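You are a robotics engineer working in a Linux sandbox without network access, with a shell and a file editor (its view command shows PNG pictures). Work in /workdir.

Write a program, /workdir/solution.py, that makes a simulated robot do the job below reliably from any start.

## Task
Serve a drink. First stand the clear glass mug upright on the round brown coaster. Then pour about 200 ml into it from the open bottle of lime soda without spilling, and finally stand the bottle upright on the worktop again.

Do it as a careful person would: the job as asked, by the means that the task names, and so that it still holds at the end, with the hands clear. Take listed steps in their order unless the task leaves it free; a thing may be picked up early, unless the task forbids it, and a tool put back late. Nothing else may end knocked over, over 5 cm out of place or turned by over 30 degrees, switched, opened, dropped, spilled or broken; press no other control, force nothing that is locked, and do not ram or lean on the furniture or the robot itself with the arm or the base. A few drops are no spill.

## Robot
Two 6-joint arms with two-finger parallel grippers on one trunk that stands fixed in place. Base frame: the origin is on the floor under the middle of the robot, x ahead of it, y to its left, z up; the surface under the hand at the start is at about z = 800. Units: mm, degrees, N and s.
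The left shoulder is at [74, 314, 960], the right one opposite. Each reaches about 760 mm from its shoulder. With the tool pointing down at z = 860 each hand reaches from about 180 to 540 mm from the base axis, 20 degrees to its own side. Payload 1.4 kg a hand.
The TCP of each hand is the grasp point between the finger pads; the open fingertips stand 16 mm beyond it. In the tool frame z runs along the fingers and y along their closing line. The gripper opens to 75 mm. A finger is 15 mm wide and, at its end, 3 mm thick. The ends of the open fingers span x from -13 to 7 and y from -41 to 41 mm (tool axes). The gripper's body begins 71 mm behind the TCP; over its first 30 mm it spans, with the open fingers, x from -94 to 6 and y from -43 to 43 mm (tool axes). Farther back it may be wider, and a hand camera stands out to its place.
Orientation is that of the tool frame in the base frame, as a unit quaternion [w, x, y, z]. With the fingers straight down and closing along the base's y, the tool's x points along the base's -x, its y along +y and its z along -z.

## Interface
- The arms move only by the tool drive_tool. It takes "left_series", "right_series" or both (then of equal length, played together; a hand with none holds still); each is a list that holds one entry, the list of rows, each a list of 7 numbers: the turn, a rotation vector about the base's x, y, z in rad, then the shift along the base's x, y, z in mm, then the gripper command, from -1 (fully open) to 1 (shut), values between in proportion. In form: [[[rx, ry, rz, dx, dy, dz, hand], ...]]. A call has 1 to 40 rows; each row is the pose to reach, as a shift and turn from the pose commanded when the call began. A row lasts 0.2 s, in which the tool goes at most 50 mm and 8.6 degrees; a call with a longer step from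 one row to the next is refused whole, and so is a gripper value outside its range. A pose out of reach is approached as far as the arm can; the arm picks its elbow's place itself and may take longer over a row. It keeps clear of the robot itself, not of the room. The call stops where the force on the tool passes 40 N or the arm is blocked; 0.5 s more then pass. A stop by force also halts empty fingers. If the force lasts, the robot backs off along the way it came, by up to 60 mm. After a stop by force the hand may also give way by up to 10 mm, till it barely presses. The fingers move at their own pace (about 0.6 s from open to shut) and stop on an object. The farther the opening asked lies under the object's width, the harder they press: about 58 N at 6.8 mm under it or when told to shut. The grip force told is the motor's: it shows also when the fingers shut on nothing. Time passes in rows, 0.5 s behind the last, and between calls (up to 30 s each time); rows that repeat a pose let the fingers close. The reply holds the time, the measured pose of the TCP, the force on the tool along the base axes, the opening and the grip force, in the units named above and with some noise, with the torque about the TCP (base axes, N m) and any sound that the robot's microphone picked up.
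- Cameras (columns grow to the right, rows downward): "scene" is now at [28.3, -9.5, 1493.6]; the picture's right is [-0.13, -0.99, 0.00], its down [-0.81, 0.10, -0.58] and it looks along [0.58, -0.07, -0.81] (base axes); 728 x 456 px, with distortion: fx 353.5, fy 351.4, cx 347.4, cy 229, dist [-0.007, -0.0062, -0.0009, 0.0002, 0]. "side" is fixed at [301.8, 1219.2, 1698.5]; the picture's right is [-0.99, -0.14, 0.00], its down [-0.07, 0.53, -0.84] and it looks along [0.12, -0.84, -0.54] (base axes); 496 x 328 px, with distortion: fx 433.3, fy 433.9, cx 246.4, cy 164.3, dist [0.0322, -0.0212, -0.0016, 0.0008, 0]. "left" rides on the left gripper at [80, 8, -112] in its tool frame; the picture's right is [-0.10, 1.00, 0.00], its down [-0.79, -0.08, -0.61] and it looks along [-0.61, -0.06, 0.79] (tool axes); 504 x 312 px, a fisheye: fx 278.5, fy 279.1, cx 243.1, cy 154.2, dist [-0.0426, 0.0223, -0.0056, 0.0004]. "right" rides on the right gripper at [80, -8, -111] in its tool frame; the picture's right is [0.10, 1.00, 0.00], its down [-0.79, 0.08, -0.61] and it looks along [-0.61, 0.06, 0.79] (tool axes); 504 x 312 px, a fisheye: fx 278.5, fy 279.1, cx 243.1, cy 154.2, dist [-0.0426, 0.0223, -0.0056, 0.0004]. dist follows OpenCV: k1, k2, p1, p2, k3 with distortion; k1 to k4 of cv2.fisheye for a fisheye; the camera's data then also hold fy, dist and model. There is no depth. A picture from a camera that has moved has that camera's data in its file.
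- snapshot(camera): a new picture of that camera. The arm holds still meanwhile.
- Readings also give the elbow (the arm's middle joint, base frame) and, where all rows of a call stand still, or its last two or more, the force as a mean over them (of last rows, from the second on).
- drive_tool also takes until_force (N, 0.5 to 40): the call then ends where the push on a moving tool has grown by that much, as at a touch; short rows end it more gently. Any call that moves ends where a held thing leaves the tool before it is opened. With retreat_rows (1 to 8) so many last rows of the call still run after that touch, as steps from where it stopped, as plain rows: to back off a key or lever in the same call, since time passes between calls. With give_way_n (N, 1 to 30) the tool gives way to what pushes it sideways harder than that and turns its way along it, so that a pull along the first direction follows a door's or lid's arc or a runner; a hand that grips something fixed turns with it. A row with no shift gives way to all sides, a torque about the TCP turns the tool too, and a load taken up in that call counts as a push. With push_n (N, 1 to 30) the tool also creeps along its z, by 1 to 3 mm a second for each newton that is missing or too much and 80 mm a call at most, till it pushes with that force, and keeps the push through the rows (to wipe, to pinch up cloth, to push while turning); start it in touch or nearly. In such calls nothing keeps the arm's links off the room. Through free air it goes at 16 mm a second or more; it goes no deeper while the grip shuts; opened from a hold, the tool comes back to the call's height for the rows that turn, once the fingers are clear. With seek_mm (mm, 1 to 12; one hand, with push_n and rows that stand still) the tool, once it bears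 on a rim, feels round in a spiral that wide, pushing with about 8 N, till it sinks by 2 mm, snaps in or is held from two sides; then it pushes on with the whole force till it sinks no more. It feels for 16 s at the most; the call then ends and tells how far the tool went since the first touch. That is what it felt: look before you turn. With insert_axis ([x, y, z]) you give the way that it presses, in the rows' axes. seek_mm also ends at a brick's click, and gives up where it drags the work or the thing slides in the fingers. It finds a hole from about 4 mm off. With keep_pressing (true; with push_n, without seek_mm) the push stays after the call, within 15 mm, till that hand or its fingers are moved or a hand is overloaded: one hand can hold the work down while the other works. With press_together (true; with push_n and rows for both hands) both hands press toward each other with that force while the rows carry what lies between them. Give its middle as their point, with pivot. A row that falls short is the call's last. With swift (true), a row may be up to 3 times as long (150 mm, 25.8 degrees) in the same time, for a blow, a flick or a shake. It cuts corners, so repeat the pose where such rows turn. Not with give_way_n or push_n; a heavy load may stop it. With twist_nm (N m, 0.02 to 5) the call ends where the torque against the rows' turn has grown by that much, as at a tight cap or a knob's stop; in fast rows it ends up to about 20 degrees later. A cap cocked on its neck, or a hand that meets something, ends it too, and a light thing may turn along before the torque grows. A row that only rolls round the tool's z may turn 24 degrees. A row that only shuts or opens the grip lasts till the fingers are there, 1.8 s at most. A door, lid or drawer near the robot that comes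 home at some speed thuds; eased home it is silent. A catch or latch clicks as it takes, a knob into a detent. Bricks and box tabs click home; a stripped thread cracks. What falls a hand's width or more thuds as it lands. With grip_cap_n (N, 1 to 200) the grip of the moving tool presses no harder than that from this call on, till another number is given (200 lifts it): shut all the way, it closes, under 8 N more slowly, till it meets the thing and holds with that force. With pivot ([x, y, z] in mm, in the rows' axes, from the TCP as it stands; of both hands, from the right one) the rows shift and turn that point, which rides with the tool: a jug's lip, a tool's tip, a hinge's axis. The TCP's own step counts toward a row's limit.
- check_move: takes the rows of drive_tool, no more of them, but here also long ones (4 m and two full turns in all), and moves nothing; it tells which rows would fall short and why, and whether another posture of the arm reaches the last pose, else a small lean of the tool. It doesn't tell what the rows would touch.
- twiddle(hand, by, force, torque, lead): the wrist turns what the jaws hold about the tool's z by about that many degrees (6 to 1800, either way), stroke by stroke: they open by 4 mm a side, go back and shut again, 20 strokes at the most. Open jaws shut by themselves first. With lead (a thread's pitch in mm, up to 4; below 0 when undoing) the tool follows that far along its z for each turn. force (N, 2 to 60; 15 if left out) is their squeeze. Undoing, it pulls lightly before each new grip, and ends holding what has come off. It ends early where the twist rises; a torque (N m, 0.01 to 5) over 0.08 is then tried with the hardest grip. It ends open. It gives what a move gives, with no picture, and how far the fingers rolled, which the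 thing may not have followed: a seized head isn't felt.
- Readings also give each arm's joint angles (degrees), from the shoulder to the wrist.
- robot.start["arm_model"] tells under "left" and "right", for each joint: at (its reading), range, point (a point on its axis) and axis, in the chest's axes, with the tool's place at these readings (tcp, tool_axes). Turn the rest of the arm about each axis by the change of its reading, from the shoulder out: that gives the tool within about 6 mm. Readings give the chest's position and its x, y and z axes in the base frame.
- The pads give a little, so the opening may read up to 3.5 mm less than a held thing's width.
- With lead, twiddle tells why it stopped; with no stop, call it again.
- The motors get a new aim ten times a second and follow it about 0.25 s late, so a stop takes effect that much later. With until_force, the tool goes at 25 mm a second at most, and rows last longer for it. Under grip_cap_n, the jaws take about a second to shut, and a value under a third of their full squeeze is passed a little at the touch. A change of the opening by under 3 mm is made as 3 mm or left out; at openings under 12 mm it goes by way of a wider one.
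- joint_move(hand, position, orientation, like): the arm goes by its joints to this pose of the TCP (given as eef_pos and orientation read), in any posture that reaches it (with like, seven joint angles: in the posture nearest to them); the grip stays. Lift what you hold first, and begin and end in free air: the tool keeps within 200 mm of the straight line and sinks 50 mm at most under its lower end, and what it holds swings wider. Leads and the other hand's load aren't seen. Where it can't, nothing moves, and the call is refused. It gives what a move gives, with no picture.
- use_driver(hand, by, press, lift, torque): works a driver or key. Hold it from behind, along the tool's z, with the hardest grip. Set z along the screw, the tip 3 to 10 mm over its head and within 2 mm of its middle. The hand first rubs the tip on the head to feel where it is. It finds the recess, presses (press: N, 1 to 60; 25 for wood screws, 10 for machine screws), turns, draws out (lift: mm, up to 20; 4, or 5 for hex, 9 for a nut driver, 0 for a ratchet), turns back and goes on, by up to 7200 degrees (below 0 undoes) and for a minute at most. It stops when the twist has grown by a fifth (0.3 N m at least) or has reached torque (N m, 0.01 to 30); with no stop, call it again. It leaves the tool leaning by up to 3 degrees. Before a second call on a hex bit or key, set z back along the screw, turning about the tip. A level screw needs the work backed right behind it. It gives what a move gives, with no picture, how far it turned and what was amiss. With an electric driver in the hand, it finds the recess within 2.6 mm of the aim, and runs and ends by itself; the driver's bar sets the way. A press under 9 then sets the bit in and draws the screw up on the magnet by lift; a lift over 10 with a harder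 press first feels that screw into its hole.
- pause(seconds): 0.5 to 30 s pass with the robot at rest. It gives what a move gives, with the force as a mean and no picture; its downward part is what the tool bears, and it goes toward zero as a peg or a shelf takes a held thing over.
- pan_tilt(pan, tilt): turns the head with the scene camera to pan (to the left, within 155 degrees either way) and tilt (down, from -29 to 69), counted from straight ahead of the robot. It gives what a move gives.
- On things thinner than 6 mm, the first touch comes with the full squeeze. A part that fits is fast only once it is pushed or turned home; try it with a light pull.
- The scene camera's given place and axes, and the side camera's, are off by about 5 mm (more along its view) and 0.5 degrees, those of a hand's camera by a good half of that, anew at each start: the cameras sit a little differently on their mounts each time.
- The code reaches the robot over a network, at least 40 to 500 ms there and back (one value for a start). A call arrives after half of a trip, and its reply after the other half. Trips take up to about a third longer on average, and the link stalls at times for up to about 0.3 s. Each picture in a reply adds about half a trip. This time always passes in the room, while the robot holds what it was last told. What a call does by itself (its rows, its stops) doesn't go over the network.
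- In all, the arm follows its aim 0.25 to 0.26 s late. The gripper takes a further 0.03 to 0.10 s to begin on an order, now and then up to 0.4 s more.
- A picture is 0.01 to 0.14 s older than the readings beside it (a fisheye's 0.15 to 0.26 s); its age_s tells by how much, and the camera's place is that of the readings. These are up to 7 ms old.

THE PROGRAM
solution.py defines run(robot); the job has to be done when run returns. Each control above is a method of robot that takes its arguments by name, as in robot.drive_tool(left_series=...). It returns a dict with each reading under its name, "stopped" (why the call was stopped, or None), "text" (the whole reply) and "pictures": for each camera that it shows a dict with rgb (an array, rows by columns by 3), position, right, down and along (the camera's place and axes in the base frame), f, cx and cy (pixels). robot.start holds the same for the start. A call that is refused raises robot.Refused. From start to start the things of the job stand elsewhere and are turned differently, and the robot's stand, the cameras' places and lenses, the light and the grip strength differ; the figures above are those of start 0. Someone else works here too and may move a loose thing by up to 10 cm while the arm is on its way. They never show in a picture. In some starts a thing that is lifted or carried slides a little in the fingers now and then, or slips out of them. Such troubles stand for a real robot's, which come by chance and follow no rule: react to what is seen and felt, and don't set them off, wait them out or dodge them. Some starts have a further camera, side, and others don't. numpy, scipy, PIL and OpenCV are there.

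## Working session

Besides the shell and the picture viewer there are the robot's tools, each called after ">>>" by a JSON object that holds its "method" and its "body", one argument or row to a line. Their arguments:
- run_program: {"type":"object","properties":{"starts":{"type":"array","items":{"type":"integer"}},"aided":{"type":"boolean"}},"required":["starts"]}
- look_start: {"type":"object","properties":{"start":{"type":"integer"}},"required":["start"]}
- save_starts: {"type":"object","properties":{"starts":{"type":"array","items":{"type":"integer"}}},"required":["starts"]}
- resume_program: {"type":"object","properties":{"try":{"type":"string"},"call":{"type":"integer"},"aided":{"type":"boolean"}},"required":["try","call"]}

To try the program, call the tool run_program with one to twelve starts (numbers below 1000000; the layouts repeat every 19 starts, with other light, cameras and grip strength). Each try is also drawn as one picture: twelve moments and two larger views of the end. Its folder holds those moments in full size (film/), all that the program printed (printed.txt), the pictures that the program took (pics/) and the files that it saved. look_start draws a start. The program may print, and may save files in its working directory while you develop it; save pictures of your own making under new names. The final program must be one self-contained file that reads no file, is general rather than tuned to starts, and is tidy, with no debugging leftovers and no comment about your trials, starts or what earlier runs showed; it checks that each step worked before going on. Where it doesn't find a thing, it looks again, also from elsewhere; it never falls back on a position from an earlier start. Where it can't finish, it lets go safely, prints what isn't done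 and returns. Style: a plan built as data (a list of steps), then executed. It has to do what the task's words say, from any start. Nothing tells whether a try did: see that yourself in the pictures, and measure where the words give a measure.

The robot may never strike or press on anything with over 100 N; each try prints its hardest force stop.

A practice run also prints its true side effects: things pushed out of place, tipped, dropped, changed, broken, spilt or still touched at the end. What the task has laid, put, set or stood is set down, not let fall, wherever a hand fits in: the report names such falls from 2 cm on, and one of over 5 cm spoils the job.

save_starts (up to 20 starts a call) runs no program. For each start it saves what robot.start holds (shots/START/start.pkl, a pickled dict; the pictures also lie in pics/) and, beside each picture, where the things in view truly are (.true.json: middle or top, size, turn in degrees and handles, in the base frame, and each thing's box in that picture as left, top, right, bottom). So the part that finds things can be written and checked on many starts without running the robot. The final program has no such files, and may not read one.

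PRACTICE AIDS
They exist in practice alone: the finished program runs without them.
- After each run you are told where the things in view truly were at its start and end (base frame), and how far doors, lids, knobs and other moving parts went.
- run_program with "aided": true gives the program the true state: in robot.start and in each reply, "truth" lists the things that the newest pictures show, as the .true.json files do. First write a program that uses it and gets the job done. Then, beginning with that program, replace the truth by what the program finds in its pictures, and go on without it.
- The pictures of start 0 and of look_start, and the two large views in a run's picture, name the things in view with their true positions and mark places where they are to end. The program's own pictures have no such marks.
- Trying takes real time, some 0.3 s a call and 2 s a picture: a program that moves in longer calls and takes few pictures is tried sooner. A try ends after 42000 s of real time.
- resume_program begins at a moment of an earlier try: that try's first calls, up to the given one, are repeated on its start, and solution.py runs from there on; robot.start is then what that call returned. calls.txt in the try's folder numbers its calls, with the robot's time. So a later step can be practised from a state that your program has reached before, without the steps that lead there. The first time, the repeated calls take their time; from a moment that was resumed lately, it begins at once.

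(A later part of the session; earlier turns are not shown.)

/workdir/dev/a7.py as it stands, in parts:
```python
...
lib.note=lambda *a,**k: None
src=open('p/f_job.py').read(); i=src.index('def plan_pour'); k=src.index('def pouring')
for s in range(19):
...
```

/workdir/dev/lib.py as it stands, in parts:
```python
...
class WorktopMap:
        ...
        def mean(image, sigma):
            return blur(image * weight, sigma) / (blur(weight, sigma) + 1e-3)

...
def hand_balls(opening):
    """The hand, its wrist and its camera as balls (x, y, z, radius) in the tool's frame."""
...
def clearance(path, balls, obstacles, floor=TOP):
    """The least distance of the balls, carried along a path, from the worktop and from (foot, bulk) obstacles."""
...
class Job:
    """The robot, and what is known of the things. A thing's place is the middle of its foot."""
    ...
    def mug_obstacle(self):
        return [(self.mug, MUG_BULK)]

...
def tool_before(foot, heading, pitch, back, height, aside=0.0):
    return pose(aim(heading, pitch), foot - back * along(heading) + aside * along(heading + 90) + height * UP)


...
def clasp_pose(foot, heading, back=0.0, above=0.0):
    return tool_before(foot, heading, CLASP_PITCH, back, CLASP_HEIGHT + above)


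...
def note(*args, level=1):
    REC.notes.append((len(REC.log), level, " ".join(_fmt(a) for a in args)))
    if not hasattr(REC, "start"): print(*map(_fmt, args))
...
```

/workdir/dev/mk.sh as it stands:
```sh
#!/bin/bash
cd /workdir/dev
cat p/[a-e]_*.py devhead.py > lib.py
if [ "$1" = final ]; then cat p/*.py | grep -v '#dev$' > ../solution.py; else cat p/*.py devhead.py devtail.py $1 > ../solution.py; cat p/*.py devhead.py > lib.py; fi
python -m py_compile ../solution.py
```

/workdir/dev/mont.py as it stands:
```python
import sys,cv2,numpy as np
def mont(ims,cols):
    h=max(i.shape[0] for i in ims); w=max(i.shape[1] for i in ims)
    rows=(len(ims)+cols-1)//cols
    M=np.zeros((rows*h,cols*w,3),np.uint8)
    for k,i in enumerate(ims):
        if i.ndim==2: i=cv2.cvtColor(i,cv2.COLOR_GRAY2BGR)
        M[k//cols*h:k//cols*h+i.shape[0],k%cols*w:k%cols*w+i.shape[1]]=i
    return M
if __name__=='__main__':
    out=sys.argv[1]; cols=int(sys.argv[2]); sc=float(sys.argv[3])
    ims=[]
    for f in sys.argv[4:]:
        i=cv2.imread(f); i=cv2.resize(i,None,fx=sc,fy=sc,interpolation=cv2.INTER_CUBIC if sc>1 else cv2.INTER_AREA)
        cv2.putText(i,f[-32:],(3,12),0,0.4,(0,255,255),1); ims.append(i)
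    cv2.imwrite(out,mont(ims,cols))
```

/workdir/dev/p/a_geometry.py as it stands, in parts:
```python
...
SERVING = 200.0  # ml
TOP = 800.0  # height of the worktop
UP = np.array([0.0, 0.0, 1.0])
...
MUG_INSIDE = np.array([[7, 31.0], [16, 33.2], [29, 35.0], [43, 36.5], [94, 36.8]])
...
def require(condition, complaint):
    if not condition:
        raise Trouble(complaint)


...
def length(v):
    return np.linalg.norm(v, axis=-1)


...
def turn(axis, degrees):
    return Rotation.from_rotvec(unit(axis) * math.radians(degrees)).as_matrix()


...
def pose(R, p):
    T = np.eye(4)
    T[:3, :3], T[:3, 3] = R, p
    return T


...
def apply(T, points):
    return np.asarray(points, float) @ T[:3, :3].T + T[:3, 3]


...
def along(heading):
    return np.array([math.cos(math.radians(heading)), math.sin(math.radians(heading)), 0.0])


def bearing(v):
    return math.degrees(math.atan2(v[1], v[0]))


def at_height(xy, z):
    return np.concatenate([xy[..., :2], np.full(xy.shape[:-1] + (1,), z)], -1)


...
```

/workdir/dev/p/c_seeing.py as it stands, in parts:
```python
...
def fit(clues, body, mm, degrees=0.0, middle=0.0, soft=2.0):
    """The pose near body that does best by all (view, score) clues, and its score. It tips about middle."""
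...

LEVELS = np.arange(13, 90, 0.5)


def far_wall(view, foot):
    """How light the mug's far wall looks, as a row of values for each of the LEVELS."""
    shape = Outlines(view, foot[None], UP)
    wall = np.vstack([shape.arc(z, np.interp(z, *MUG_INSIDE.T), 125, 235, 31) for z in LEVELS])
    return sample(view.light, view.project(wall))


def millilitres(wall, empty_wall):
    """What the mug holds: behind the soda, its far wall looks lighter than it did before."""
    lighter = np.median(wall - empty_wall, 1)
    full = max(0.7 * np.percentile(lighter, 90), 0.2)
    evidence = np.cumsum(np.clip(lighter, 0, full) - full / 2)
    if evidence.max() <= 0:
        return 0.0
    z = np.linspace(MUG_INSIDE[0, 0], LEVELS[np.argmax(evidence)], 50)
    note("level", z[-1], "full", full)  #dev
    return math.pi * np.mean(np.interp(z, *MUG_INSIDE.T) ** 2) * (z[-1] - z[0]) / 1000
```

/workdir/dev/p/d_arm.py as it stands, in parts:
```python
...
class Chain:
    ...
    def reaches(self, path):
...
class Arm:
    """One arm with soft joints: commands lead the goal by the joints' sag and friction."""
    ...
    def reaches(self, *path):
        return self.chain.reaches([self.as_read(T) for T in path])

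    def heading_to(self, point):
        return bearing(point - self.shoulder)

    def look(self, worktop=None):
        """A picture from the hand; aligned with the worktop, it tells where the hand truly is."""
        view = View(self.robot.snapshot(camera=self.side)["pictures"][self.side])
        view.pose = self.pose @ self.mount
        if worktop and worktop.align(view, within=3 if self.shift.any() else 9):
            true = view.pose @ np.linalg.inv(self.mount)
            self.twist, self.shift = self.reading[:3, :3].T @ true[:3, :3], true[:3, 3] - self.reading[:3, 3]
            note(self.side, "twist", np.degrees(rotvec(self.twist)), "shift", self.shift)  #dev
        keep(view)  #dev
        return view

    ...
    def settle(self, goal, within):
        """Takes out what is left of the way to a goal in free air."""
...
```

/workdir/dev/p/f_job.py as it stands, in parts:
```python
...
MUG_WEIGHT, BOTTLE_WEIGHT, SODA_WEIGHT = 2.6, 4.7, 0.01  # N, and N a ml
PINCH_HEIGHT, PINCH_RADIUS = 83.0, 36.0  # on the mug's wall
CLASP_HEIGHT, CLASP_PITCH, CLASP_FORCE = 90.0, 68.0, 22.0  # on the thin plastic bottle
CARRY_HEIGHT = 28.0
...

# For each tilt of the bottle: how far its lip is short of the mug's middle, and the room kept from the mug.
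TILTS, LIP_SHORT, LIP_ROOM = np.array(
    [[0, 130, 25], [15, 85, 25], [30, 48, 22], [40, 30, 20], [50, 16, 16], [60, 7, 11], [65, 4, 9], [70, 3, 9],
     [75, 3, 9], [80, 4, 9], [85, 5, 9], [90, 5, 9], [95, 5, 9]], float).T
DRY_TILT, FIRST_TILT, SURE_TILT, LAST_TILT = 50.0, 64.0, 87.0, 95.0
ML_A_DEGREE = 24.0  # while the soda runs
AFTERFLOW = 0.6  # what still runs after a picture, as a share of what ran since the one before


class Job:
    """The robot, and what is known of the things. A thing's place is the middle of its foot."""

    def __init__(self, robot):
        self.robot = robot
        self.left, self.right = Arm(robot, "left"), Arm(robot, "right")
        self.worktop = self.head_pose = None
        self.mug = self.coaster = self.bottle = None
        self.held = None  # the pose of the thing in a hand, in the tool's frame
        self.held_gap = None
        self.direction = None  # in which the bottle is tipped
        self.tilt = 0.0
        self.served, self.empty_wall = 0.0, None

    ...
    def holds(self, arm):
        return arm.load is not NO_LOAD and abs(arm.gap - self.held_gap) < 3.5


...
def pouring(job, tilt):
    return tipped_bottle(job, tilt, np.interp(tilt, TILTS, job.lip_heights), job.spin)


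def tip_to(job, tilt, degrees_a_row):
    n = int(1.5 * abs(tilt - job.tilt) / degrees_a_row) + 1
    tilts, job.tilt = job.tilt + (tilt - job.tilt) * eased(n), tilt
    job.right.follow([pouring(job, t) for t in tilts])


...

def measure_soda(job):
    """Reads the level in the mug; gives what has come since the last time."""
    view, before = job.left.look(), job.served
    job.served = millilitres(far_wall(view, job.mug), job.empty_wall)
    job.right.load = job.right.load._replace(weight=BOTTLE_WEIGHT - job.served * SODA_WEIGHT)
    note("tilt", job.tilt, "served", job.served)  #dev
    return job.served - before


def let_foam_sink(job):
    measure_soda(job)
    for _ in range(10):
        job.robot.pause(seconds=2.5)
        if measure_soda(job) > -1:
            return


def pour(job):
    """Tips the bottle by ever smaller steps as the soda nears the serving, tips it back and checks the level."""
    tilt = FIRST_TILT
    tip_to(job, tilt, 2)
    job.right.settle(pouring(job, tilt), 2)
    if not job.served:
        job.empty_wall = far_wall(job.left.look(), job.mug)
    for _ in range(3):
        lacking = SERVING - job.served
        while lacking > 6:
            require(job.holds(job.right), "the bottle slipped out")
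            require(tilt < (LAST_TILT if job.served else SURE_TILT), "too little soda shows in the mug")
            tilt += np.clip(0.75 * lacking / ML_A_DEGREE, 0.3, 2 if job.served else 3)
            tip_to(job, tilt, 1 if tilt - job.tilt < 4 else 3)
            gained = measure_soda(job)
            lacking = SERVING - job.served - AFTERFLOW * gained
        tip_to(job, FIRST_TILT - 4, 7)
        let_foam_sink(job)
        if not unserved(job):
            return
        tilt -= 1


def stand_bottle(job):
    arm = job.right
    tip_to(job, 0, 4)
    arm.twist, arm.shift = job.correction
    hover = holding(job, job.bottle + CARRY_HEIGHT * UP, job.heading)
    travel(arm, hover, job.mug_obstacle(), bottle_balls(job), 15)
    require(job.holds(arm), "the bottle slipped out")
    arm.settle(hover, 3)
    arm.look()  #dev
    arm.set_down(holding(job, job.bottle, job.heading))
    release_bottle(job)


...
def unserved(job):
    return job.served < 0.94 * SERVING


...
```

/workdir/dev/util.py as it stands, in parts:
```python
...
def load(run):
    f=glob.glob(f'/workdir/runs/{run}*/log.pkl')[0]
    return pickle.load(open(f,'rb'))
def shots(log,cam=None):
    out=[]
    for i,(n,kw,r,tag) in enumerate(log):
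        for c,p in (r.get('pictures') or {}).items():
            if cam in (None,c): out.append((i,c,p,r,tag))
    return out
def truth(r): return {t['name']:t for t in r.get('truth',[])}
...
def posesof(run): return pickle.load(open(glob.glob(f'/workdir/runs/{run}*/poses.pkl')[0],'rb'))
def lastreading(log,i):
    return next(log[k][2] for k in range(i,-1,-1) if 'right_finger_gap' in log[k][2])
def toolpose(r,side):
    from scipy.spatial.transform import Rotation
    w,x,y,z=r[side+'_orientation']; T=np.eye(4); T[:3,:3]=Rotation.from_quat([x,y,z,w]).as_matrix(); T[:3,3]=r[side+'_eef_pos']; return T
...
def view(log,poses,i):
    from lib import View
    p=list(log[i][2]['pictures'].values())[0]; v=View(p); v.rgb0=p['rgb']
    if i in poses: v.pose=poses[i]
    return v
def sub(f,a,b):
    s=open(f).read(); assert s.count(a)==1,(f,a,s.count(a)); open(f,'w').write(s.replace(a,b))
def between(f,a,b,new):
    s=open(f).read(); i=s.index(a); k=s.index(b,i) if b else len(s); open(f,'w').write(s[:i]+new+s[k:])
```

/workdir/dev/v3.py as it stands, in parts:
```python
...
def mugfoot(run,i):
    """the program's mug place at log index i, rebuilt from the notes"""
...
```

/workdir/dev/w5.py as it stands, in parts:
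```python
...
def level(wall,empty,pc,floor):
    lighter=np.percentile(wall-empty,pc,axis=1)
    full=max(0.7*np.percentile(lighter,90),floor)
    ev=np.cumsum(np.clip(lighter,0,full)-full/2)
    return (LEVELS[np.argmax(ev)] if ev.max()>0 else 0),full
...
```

```bash
cd /workdir/dev; grep -ho "grip_cap_n[^,}]*" ../runs/*/calls.txt | sort | uniq -c; cat > ed1.py <<'E'
from util import *
between('p/c_seeing.py','def millilitres(',None,'''def read_level(wall, empty_wall):
    """The soda's level, and how much it foams (0 to 1). Behind soda the far wall looks lighter than it did
    before, and behind foam far lighter; drops lighten only parts of it."""
    lighter = np.percentile(wall - empty_wall, 30, axis=1)
    contrast = max(0.7 * np.percentile(lighter, 90), 0.16)
    evidence = np.cumsum(np.clip(lighter, 0, contrast) - contrast / 2)
    foam = np.clip((contrast - 0.38) / 0.1, 0, 1)
    note("level", LEVELS[np.argmax(evidence)], "contrast", contrast)  #dev
    return LEVELS[np.argmax(evidence)] - foam * FOAM_HEAD if evidence.max() > 0 else MUG_INSIDE[0, 0], foam


def millilitres(level):
    z = np.linspace(MUG_INSIDE[0, 0], level, 50)
    return math.pi * np.mean(np.interp(z, *MUG_INSIDE.T) ** 2) * (z[-1] - z[0]) / 1000


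''')
sub('p/c_seeing.py','LEVELS = np.arange(13, 90, 0.5)\n','LEVELS = np.arange(13, 90, 0.5)\nFOAM_HEAD = 4.0\n')
sub('p/d_arm.py','''        view.pose = self.pose @ self.mount
''','''        self.reading = view.pose @ np.linalg.inv(self.mount)
        view.pose = self.pose @ self.mount
''')
f='p/f_job.py'
between(f,'def measure_soda(','def stand_bottle(','''def measure_soda(job):
    """Reads the level in the mug; gives what has come since the last time."""
    before = job.served
    level, job.foam = read_level(far_wall(job.left.look(), job.mug), job.empty_wall)
    job.served = millilitres(level)
    job.right.load = job.right.load._replace(weight=BOTTLE_WEIGHT - job.served * SODA_WEIGHT)
    note("tilt", job.tilt, "served", job.served)  #dev
    return job.served - before


def let_foam_sink(job):
    for _ in range(8):
        job.robot.pause(seconds=4)
        measure_soda(job)
        if not job.foam:
            return


def pour(job):
    """Tips the bottle by ever smaller steps as the soda nears the serving, tips it back and checks the level."""
    tip_to(job, FIRST_TILT, 2)
    job.right.settle(pouring(job, FIRST_TILT), 2)
    if not job.served:
        job.empty_wall = far_wall(job.left.look(), job.mug)
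    tilt = np.interp(job.served, *FULL_BOTTLE_GIVES)
    for _ in range(3):
        lacking, gained = SERVING - job.served, 0.0
        while lacking > 8:
            require(job.holds(job.right), "the bottle slipped out")
            require(tilt < (TILTS[-1] if job.served else SURE_TILT), "too little soda shows in the mug")
            tilt += np.clip(0.75 * lacking / ML_A_DEGREE, 0.3 if gained > 4 else 1.2, 3 if tilt < 77 else 2)
            tip_to(job, tilt, 1 if tilt - job.tilt < 4 else 3)
            gained = measure_soda(job)
            lacking = SERVING - job.served - AFTERFLOW * gained
        tip_to(job, FIRST_TILT - 4, 7)
        let_foam_sink(job)
        if not unserved(job):
            return
        tilt -= 1.5


''')
between(f,'# For each tilt of the bottle','class Job','''# For each tilt of the bottle: how far its lip is short of the mug's middle, and the room kept from the mug.
TILTS, LIP_SHORT, LIP_ROOM = np.array(
    [[0, 130, 25], [15, 85, 25], [30, 48, 22], [40, 30, 20], [50, 16, 16], [60, 7, 11], [65, 4, 9], [70, 3, 9],
     [75, 3, 9], [80, 4, 9], [85, 5, 9], [90, 5, 9], [95, 5, 9], [100, 5, 9]], float).T
DRY_TILT, FIRST_TILT = 50.0, 64.0
SURE_TILT = 90.0  # by which soda has to show in the mug
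FULL_BOTTLE_GIVES = ([0, 85, 200], [FIRST_TILT, 76, 82])  # at the most so many ml by these tilts
ML_A_DEGREE = 24.0  # while the soda runs
AFTERFLOW = 0.3  # what still runs after a picture, as a share of what ran since the one before


''')
sub(f,'return job.served < 0.94 * SERVING','return job.served < 0.91 * SERVING')
sub(f,'CLASP_HEIGHT, CLASP_PITCH, CLASP_FORCE = 90.0, 68.0, 22.0','CLASP_HEIGHT, CLASP_PITCH, CLASP_FORCE = 85.0, 66.0, 22.0')
sub(f,"self.served, self.empty_wall = 0.0, None","self.served, self.foam, self.empty_wall = 0.0, 0.0, None")
E
python ed1.py; tail -5 p/c_seeing.py | cat -A | tail -4; ./mk.sh x0.py; python t_reach.py $(seq 0 18)
```

```text
    z = np.linspace(MUG_INSIDE[0, 0], level, 50)$
    return math.pi * np.mean(np.interp(z, *MUG_INSIDE.T) ** 2) * (z[-1] - z[0]) / 1000$
$
$
0 pitch 40 dh 0 0 watch True 51 clasp 0 pour .......... 70 [83 61 51 43 37 31 24 18 16 16] hands 35 0.0s
1 pitch 40 dh 0 0 watch True 51 clasp 0 pour .......... 50 [87 61 51 43 39 35 31 27 24 20] hands 29 0.1s
2 pitch 40 dh 0 0 watch True 51 clasp 12 pour .......... 65 [83 61 51 43 37 31 24 18 16 16] hands 31 0.1s
3 pitch 46 dh 0 0 watch True 51 clasp 0 pour .......... 60 [84 60 50 43 37 30 24 18 16 16] hands 29 0.1s
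4 pitch 40 dh 0 0 watch True 51 clasp 0 pour .......... 70 [83 61 51 43 37 31 24 18 16 16] hands 35 0.0s
5 pitch 40 dh 0 0 watch True 51 clasp 0 pour .......... 50 [87 61 51 43 39 35 31 27 24 20] hands 29 0.1s
6 pitch 40 dh 0 0 watch True 51 clasp 0 pour .......... 70 [83 61 51 43 37 31 24 18 16 16] hands 35 0.0s
7 pitch 40 dh 0 0 watch True 51 clasp 0 pour .......... 70 [83 61 51 43 37 31 24 18 16 16] hands 35 0.0s
8 pitch 40 dh 0 0 watch True 51 clasp 0 pour .......... 70 [83 61 51 43 37 31 24 18 16 16] hands 35 0.0s
9 pitch 52 dh 0 0 watch True 51 clasp 0 pour .......... 70 [83 61 51 43 37 31 24 18 16 16] hands 35 0.1s
10 pitch 40 dh 0 0 watch True 51 clasp 0 pour .......... 70 [83 61 51 43 37 31 24 18 16 16] hands 35 0.0s
11 pitch 40 dh 0 0 watch True 51 clasp 0 pour .......... 35 [96 71 62 56 53 49 45 41 37 33] hands 36 0.2s
12 pitch 40 dh 0 0 watch True 51 clasp 60 pour .......... 70 [83 61 51 43 37 31 24 18 16 16] hands 35 0.1s
13 pitch 40 dh 0 0 watch True 51 clasp 24 pour .......... 70 [83 61 51 43 37 31 24 18 16 16] hands 35 0.1s
14 pitch 40 dh 0 0 watch True 51 clasp 0 pour .......... 60 [84 60 50 43 37 30 24 18 16 16] hands 29 0.1s
15 pitch 40 dh 0 -15 watch True 51 clasp 0 pour .......... 50 [87 61 51 43 39 35 31 27 24 20] hands 29 0.1s
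16 pitch 40 dh 0 0 watch True 51 clasp 0 pour .......... 70 [83 61 51 43 37 31 24 18 16 16] hands 35 0.0s
17 pitch 40 dh 0 0 watch True 51 clasp 12 pour .......... 70 [83 61 51 43 37 31 24 18 16 16] hands 35 0.0s
18 pitch 40 dh 0 0 watch True 51 clasp 48 pour .......... 70 [83 61 51 43 37 31 24 18 16 16] hands 35 0.1s
```

```bash
cd /workdir/dev; grep -h "pour plan" ../runs/011_*/notes.txt | cut -c1-130 | awk 'NR%2==1'; cat > w6.py <<'E'
from util import *; import lib; from lib import *
lib.note=lambda *a,**k: None
for s in (2,12,13,17,18,0):
    d=pickle.load(open(f'/workdir/shots/{s}/start.pkl','rb')); T={}
    for f in glob.glob(f'/workdir/shots/{s}/pics/*.true.json'):
        for t in json.load(open(f))['things']: T[t['name']]=t
    class R: start=d
    j=Job(R); j.coaster=at_height(np.array(T['coaster']['centre']),TOP); j.bottle=foot=at_height(np.array(T['bottle of lime soda']['centre']),TOP); j.mug=j.coaster+6*UP
    out=[]
    for dh in (0,12,-12,24,-24,36,48,60):
        heading=j.right.heading_to(foot)+dh
        poses = [clasp_pose(foot, heading, back, above) for back, above in ((85, 25), (45, 0), (0, 0), (0, 50))]
        poses.append(tool_before(foot, heading, 50, 120, 200))
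        out.append((dh,round(clearance(poses, hand_balls(Arm.OPEN), j.mug_obstacle())),''.join('.' if j.right.reaches(p) else 'X' for p in poses)))
    print(s,foot[:2],j.mug[:2],out)
E
python w6.py; grep -n "grip_cap" ../runs/004_start1/calls.txt | head -3; head -c 600 ../runs/004_start1/calls.txt
```

```text
 55    88 L1 pour plan 35 [142.0 139.0 129.8 116.1 94.8 68.5 60.3 53.1 49.5 46.5 43.2 40.1 36.9]
 67   108 L1 pour plan 35 [142.0 139.5 130.6 116.4 95.5 70.4 61.7 54.2 51.1 47.3 43.2 39.4 35.5]
171   265 L1 pour plan 40 [142.0 140.8 131.1 115.6 92.9 66.5 57.3 49.3 46.0 42.0 37.8 34.1 30.4]
181   275 L1 pour plan 35 [142.0 140.7 131.3 116.3 95.2 70.2 61.4 54.9 51.9 48.4 44.6 41.0 37.3]
137   236 L1 pour plan 70 [142.0 139.8 126.7 104.2 83.0 61.4 50.7 43.1 37.5 30.9 24.3 18.0 16.0]
148   250 L1 pour plan 70 [142.0 140.5 126.9 102.9 83.0 61.4 50.7 43.1 37.5 30.9 24.3 18.0 16.0]
 64    96 L1 pour plan 70 [142.0 140.3 127.6 105.6 83.0 61.4 50.7 43.1 37.5 30.9 24.3 18.0 16.0]
 71   102 L1 pour plan 70 [142.0 140.5 127.4 104.7 83.0 61.4 50.7 43.1 37.5 30.9 24.3 18.0 16.0]
 61    89 L1 pour plan 70 [142.0 139.1 126.3 107.8 83.0 61.4 50.7 43.1 37.5 30.9 24.3 18.0 16.0]
 55    84 L1 pour plan 50 [142.0 139.1 129.1 113.2 87.1 61.4 50.7 43.1 37.5 32.5 29.0 26.0 23.1]
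 50    76 L1 pour plan 65 [142.0 139.4 127.6 108.3 83.4 61.2 50.6 43.0 37.4 30.7 24.2 17.9 16.0]
 61    92 L1 pour plan 65 [142.0 139.4 127.7 108.6 83.4 61.2 50.6 43.0 37.4 30.7 24.2 17.9 16.0]
2 [ 395. -120.] [498.  78.] [(0, 33, 'X....'), (12, 33, '.....'), (-12, 33, '.....'), (24, 33, '.....'), (-24, 33, '.....'), (36, 33, '.....'), (48, 33, '.....'), (60, 33, '.....')]
12 [494. -68.] [357. -25.] [(0, -5, '.....'), (12, -4, '.....'), (-12, -20, '.....'), (24, 3, '.....'), (-24, -20, '.....'), (36, 7, '.....'), (48, 11, '.....'), (60, 13, '.....')]
13 [ 399. -274.] [ 438. -111.] [(0, 33, 'XX...'), (12, 33, 'XX...'), (-12, 33, 'XX...'), (24, 33, '.....'), (-24, 27, '.....'), (36, 33, '.....'), (48, 33, '.....'), (60, 33, 'X...X')]
17 [ 523. -173.] [503. -18.] [(0, 23, '.....'), (12, 27, '.....'), (-12, 18, '.....'), (24, 32, '.....'), (-24, 14, '.....'), (36, 33, '.....'), (48, 33, '.....'), (60, 33, '.....')]
18 [ 565. -176.] [530. -45.] [(0, 4, '.....'), (12, 5, '.....'), (-12, 2, '.....'), (24, 9, '.....'), (-24, -4, '.....'), (36, 12, '.....'), (48, 17, '.....'), (60, 24, '....X')]
0 [ 453. -174.] [460.  65.] [(0, 33, '.....'), (12, 33, '.....'), (-12, 33, '.....'), (24, 33, '.....'), (-24, 33, '.....'), (36, 33, '.....'), (48, 33, '.....'), (60, 33, '.....')]
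1 1.9 s drive_tool
2 3.8 s drive_tool
3 6.5 s drive_tool
4 8.4 s drive_tool
5 9.7 s pan_tilt
6 10.0 s snapshot
7 10.5 s snapshot
8 14.8 s drive_tool
9 16.4 s drive_tool
10 16.6 s snapshot
11 19.8 s drive_tool
12 20.1 s snapshot
13 21.9 s drive_tool
14 22.1 s snapshot
15 24.6 s drive_tool
16 27.0 s drive_tool
17 28.0 s drive_tool
18 28.2 s snapshot
19 30.9 s drive_tool
20 31.1 s snapshot
21 32.8 s drive_tool
22 34.0 s drive_tool
23 35.0 s drive_tool
24 35.2 s snapshot
25 39.5 s drive_tool
26 39.7 s check_move
27 40.7 s drive_tool
28 40.9 s snapshot
29 41.3 s snapshot
30 41.7 s check_move
31 43.
```

```bash
cd /workdir/dev; cat > w7.py <<'E'
from util import *
for run in sys.argv[1:]:
    log=load(run); last={}; print(run)
    for i,(n,kw,r,tag) in enumerate(log):
        for k,t in truth(r).items():
            if 'centre' not in t or 'cord' in k: continue
            c=np.array(t['centre'])
            if k in last and np.linalg.norm(c[:2]-last[k][0][:2])>6:
                held=('mug' in k and tag in('pick up the mug','stand the mug on the coaster','look at the mug on the coaster')) or ('soda' in k and tag not in ('reach for the bottle','reach for the mug','stand the mug on the coaster','look at the mug on the coaster'))
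                if not held: print('   ',last[k][2],i,tag,k,last[k][0],c,last[k][1],t.get('yaw'))
            last[k]=(c,t.get('yaw'),i)
E
python w7.py 002 003 004 005 006 007 008 009 010 011_start11 011_start12 011_start13 011_start9 011_start5 011_start18 2>&1 | cut -c1-170 | grep -v "^    .*\(draw\|let go\)" | head -70
```

```text
002
    11 12  glass mug [596. 353. 847.] [606. 409. 847.] 87.0 86.0
    12 13  glass mug [606. 409. 847.] [609. 425. 847.] 86.0 87.0
003
    25 26 pinch glass mug [596. 353. 847.] [592. 347. 848.] 87.0 92.0
    27 28 pinch glass mug [592. 347. 848.] [579. 345. 849.] 92.0 91.0
    28 29 pinch glass mug [579. 345. 849.] [590. 343. 867.] 91.0 91.0
    31 32 pinch glass mug [592. 344. 873.] [589. 283. 847.] 92.0 85.0
004
    20 21 pinch glass mug [531. 317. 848.] [519. 318. 848.] 60.0 60.0
    22 23 pinch glass mug [524. 317. 866.] [531. 316. 872.] 60.0 60.0
    24 25 pinch glass mug [531. 316. 872.] [565. 101. 877.] 60.0 36.0
005
006
    10 11 reach for the mug glass mug [531. 318. 847.] [590. 315. 847.] 59.0 56.0
    11 12 reach for the mug glass mug [590. 315. 847.] [610. 314. 847.] 56.0 56.0
007
008
    106 107 weigh glass mug [572. 104. 853.] [565. 107. 863.] 39.0 39.0
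    107 108 weigh glass mug [565. 107. 863.] [571. 104. 878.] 39.0 39.0
    109 110 weigh glass mug [575. 101. 910.] [638. 304. 924.] 39.0 58.0
    110 111 weigh glass mug [638. 304. 924.] [661. 493. 895.] 58.0 78.0
    112 113 weigh glass mug [661. 494. 895.] [664. 501. 902.] 78.0 79.0
009
    19 20 weigh glass mug [527. 316. 894.] [665. 479. 900.] 64.0 78.0
    20 21 weigh glass mug [665. 479. 900.] [662. 492. 886.] 78.0 79.0
    22 23 weigh glass mug [662. 492. 886.] [662. 503. 888.] 79.0 80.0
Traceback (most recent call last):
  File "/workdir/dev/w7.py", line 3, in <module>
    log=load(run); last={}; print(run)
  File "/workdir/dev/util.py", line 6, in load
    f=glob.glob(f'/workdir/runs/{run}*/log.pkl')[0]
      ~~~~~~~~~~~~~~~~~~~~~~~~~~~~~~~~~~~~~~~~~~^^^
IndexError: list index out of range
```

```bash
cd /workdir/dev; python w7.py 011_start11 011_start12 011_start13 011_start9 011_start5 011_start18 2>&1 | cut -c1-170 | head -70; grep -v L2 ../runs/011_start12/notes.txt | sed -n 1,200p | grep -A8 "aim the bottle" | head -30
```

```text
011_start11
    10 11 reach for the mug glass mug [429. 281. 847.] [428. 377. 847.] 103.0 103.0
011_start12
011_start13
    10 11 reach for the mug glass mug [418. 145. 847.] [425. 196. 847.] -41.0 -46.0
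011_start9
011_start5
011_start18
100   173 L1 == aim the bottle
105   176 L1 mug off [0.1 5.9 0.0] 0.52
105   176 L1 bottle off [-1.4 3.5 -3.2] [-8.7 -7.3 2.7] [-2.8 -6.0 0.0] 0.25
105   176 L1 TROUBLE aim the bottle the bottle cannot be seen
105   176 L1 == let go
111   193 L1 == draw the hands clear
115   204 L1 == clear the view
115   204 L1 == find the mug, the coaster and the bottle
117   205 L1 coaster [361.8 -17.3 800.0] 0.64
117   205 L1 bottle [457.4 -136.6 800.0] 0.36
117   205 L1 mug [563.6 -172.2 800.0] 0.51 [361.4 -16.8 806.0] 0.61
118   208 L1 == look at the mug on the coaster
--
140   245 L1 == aim the bottle
144   247 L1 mug off [-1.8 2.8 0.0] 0.52
144   247 L1 bottle off [0.5 -1.9 2.2] [4.7 -3.2 5.6] [2.3 -1.2 0.0] 0.45
144   247 L1 pour plan 70 [142.0 140.6 126.9 102.9 83.0 61.4 50.7 43.1 37.5 30.9 24.3 18.0 16.0]
148   250 L1 mug off [0.1 -0.2 0.0] 0.51
148   250 L1 bottle off [0.4 -0.9 -0.4] [0.2 -0.5 -1.0] [-0.2 0.3 -0.0] 0.41
148   250 L1 pour plan 70 [142.0 140.5 126.9 102.9 83.0 61.4 50.7 43.1 37.5 30.9 24.3 18.0 16.0]
148   250 L1 == pour
153   256 L1 tilt 67.00 served 0.00
```

```bash
cd /workdir/dev; cat > w8.py <<'E'
from v3 import *
import time
from multiprocessing import Pool
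cases=[]
for run in ['007_start0','008_start1','011_start11','011_start12','011_start13','011_start9','011_start5','011_start18']:
    log=load(run); P=posesof(run)
    for i,c,p,r,tag in shots(log,'left'):
        if tag=='aim the bottle' and i+1 in P and 'bottle of lime soda' in truth(r):
            t=truth(r)['bottle of lime soda']; m=mugfoot(run,i+2)
            cases.append((run,i,view(log,P,i),view(log,P,i+1),t,m))
def truepose(t,m,near):
    c=np.array(t['centre'],float); best=None
    d=bearing(m-c)
    for dd in (-12,-6,0,6,12):
        R=turn(UP,d+dd)@turn([0,1,0],t['tilt']); yield pose(R,c-107*R[:,2])
def clues(n,f): return [(n, bottle_score), (n, ring_score), (f, ring_score)]
def job(k):
    run,i,n,f,t,m=cases[k]
    fits=[fit(clues(n,f),T,5,3,150,soft=4) for T in truepose(t,m,n)]
    B,s=max(fits,key=lambda x:x[1]); B,s=fit(clues(n,f),B,2,1.5,150,soft=1)
    return B,s
if __name__=='__main__':
    with Pool(4) as p: out=p.map(job,range(len(cases)))
    for (run,i,n,f,t,m),(B,s) in zip(cases,out): print(run,i,'%.2f'%s,apply(B,107*UP)-t['centre'],'tilt %.1f'%np.degrees(np.arccos(B[2,2])),t['tilt'])
    pickle.dump(out,open('aimfits.pkl','wb'))
E
nproc; time python w8.py
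```

```text
2
007_start0 52 0.48 [ 1.14 13.99  2.8 ] tilt 45.0 47
007_start0 55 0.50 [ 1.48 14.52  3.79] tilt 50.6 52
008_start1 54 0.62 [-10.73   1.48  -0.6 ] tilt 46.8 48
008_start1 58 0.60 [-12.51   0.74  -0.77] tilt 49.7 51
011_start11 62 0.56 [-0.56  9.02 -1.83] tilt 47.3 49
011_start11 65 0.58 [ 2.01  8.24 -0.64] tilt 49.8 51
011_start11 169 0.55 [ 2.99  8.72 -0.49] tilt 48.7 51
011_start11 173 0.48 [ 3.17  9.43 -0.06] tilt 50.5 52
011_start11 179 0.54 [ 6.36  8.   -0.34] tilt 49.8 52
011_start12 103 0.42 [4.76 8.68 3.81] tilt 41.6 42
011_start12 142 0.50 [10.46  7.74  2.88] tilt 46.2 49
011_start12 146 0.45 [16.02 -0.39  0.15] tilt 46.8 51
011_start13 62 0.60 [-4.33  5.92  1.79] tilt 48.4 49
011_start13 65 0.48 [-1.41  3.6   1.05] tilt 46.9 49
011_start13 69 0.44 [-2.64  5.41  1.71] tilt 50.8 52
011_start9 54 0.51 [ 0.01  9.98 -2.49] tilt 51.8 53
011_start9 59 0.49 [ 0.86 10.48 -1.83] tilt 50.6 52
011_start5 60 0.56 [-7.8   1.   -2.11] tilt 49.4 51
011_start18 59 0.55 [-2.41 -0.56  0.3 ] tilt 50.2 50
011_start18 62 0.49 [-12.75  -1.53  -1.01] tilt 49.1 50
real	0m15.719s
user	0m28.688s
sys	0m0.451s
```

```bash
cd /workdir/dev; cat > w9.py <<'E'
from w8 import *
F=pickle.load(open('aimfits.pkl','rb'))
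def A(c,T): return fit(c,T,5,3,150,soft=4)
def B_(c,T): return fit(c,T,7,4,110,soft=6)
def C(c,T):
    ax=np.cross(UP,T[:3,2]); g=apply(T,85*UP)
    opts=[]
    for a in (0,-7):
        R=turn(ax,a); opts.append(fit(c,pose(R@T[:3,:3],g+R@(T[:3,3]-g)),6,3,150,soft=4))
    return max(opts,key=lambda x:x[1])
def D_(c,T):
    B,s=fit(c,T,7,4,110,soft=6); return fit(c,B,4,2,150,soft=3)
def E_(c,T):
    B,s=C(c,T); return fit(c,B,3,2,150,soft=2)
def trial(k):
    run,i,n,f,t,m=cases[k]; B,s=F[k]; rng=np.random.default_rng(k); res=[]
    for _ in range(3):
        ax=np.cross(UP,B[:3,2]); g=apply(B,85*UP)
        R=turn(ax,rng.uniform(-1,9))@Rotation.from_rotvec(rng.normal(0,np.radians(1.8),3)).as_matrix()
        T=pose(R@B[:3,:3],g+R@(B[:3,3]-g)+rng.normal(0,5.5,3)); row=[]
        for fn in (A,B_,C,D_,E_):
            X,sx=fn(clues(n,f),T); row.append((length(apply(X,214*UP)-apply(B,214*UP)),sx/s))
        res.append(row)
    return res
if __name__=='__main__':
    with Pool(2) as p: out=np.array(sum(p.map(trial,range(len(cases))),[]))
    for k,n in enumerate('ABCDE'): print(n,'bad',(out[:,k,1]<0.8).sum(),'of',len(out),'lip err>8',(out[:,k,0]>8).sum(),np.sort(out[:,k,0])[-6:],np.median(out[:,k,0]))
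E
export OMP_NUM_THREADS=1; time python w9.py
```

```text
A bad 13 of 60 lip err>8 15 [30.88 32.11 32.43 33.51 33.72 34.2 ] 0.18084244217263068
B bad 6 of 60 lip err>8 9 [18.62 19.88 21.07 24.19 30.99 40.08] 0.16001452499037183
C bad 0 of 60 lip err>8 1 [ 1.02  1.35  3.18  5.16  6.21 11.59] 0.06495576373832378
D bad 3 of 60 lip err>8 9 [19.58 20.02 21.08 27.64 30.71 40.67] 0.05779245227472063
E bad 0 of 60 lip err>8 0 [0.34 0.43 0.47 0.48 0.61 2.54] 0.03413783219746415
real	1m9.610s
user	2m3.806s
sys	0m0.341s
```

```bash
cd /workdir/dev; cat > w10.py <<'E'
from util import *; from lib import *
for run in sys.argv[1:]:
    log=load(run); print(run); out=[]
    for i,(n,kw,r,tag) in enumerate(log):
        T=truth(r)
        if tag in('stand the mug on the coaster',) or (tag=='look at the mug on the coaster' and len(out)<20):
            if 'coaster' in T: co=np.array(T['coaster']['centre'])
            if 'glass mug' in T:
                t=T['glass mug']; c=np.array(t['centre'])-19.5*along(t['yaw']); rr=lastreading(log,i); tp=toolpose(rr,'left'); h=bearing(tp[:3,2]) if tag[0]=='s' else h
                try: d=turn(UP,-h)@(c-co); out.append(f"{i}{n[0]}:({d[0]:.0f},{d[1]:.0f},{t['foot_top_z'][0]-806:.0f},t{t['tilt']},g{rr['left_finger_gap']:.0f})")
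                except NameError: pass
        if tag=='reach for the bottle': break
        if 'coaster' in T: co=np.array(T['coaster']['centre'])
    print('  ',' '.join(out[:16]))
E
python w10.py 007 008 011_start11 011_start12 011_start13 011_start9 011_start5 011_start18
```

```text
007
   19d:(0,-3,19,t1,g6) 20s:(0,-3,19,t1,g6) 21s:(0,-3,19,t1,g6) 22d:(0,-8,22,t2,g6) 23d:(-1,-8,22,t2,g6) 24d:(-1,-8,20,t2,g6) 25d:(-4,-8,-1,t1,g6) 26d:(-4,-8,-1,t1,g6) 27d:(-4,-10,0,t0,g48) 28d:(-4,-10,0,t0,g48) 29d:(-4,-10,0,t0,g75) 30s:(-4,-10,0,t0,g75)
008
   19d:(3,-8,25,t1,g6) 20s:(3,-8,25,t1,g6) 21s:(3,-8,25,t1,g6) 22d:(2,-1,23,t1,g6) 23d:(4,-4,23,t0,g6) 24d:(4,-4,0,t0,g6) 25d:(4,-4,0,t0,g6) 26d:(4,10,0,t0,g48) 27d:(4,10,0,t0,g48) 28d:(4,10,0,t0,g75) 29s:(4,10,0,t0,g75)
011_start11
   23d:(-1,4,22,t1,g6) 24s:(-1,4,22,t1,g6) 25s:(0,4,22,t1,g6) 26d:(6,-7,19,t3,g6) 27d:(2,-3,10,t2,g6) 28d:(4,-4,19,t2,g6) 29d:(4,-4,-2,t2,g6) 30d:(3,-4,-2,t2,g6) 31d:(5,-5,0,t0,g14) 32d:(5,-5,0,t0,g26) 33d:(5,-5,0,t0,g48) 34d:(5,-5,0,t0,g48) 35d:(5,-5,0,t0,g75) 36s:(5,-5,0,t0,g75)
011_start12
   21d:(7,-3,6,t2,g4) 22s:(7,-3,6,t2,g4) 23s:(7,-3,6,t2,g4) 24d:(8,-2,6,t1,g4) 25d:(4,-4,1,t2,g4) 26d:(4,-4,0,t2,g4) 27d:(12,-3,0,t1,g4) 28d:(11,-3,-2,t2,g4) 29d:(10,-4,0,t0,g14) 30d:(10,-4,0,t0,g26) 31d:(10,-4,0,t0,g48) 32d:(10,-4,0,t0,g48) 33d:(10,-4,0,t0,g75) 34s:(10,-4,0,t0,g75) 40d:(10,-4,0,t0,g75) 41s:(10,-4,0,t0,g75)
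011_start13
   23d:(-0,8,19,t1,g6) 24s:(-0,8,19,t1,g6) 25s:(-0,8,19,t1,g6) 26d:(6,-5,25,t1,g6) 27d:(6,1,24,t1,g6) 28d:(5,1,18,t1,g6) 29d:(4,1,0,t1,g6) 30d:(4,1,0,t1,g6) 31d:(4,1,0,t0,g14) 32d:(4,1,0,t0,g26) 33d:(4,1,0,t0,g48) 34d:(4,1,0,t0,g48) 35d:(4,1,0,t0,g75) 36s:(4,1,0,t0,g75)
011_start9
   20d:(-1,6,25,t2,g7) 21s:(-1,6,25,t2,g7) 22s:(-1,6,25,t2,g7) 23d:(0,4,21,t2,g7) 24d:(-1,6,16,t1,g7) 25d:(3,6,-1,t2,g7) 26d:(3,5,-1,t1,g7) 27d:(4,6,0,t0,g14) 28d:(4,6,0,t0,g26) 29d:(4,6,0,t0,g48) 30d:(4,6,0,t0,g48) 31d:(4,6,0,t0,g75) 32s:(4,6,0,t0,g75)
011_start5
   20d:(3,-6,23,t3,g6) 21s:(3,-6,23,t3,g6) 22s:(3,-6,23,t3,g6) 23d:(4,-3,24,t2,g6) 24d:(-0,-5,17,t2,g6) 25d:(0,-5,20,t2,g6) 26d:(4,-4,-2,t2,g6) 27d:(4,-4,-2,t2,g6) 28d:(4,-3,0,t0,g14) 29d:(4,-3,0,t0,g26) 30d:(4,-3,0,t0,g48) 31d:(4,-3,0,t0,g48) 32d:(4,-3,0,t0,g75) 33s:(4,-3,0,t0,g75)
011_start18
   21d:(5,7,22,t3,g5) 22s:(5,7,22,t3,g5) 23s:(5,7,22,t3,g5) 24d:(11,-1,15,t2,g5) 25d:(6,0,13,t1,g5) 26d:(9,-0,-1,t2,g5) 27d:(6,1,-1,t1,g5) 28d:(6,2,0,t0,g14) 29d:(6,2,0,t0,g26) 30d:(6,2,0,t0,g48) 31d:(6,2,0,t0,g48) 32d:(6,2,0,t0,g75) 33s:(6,2,0,t0,g75)
```

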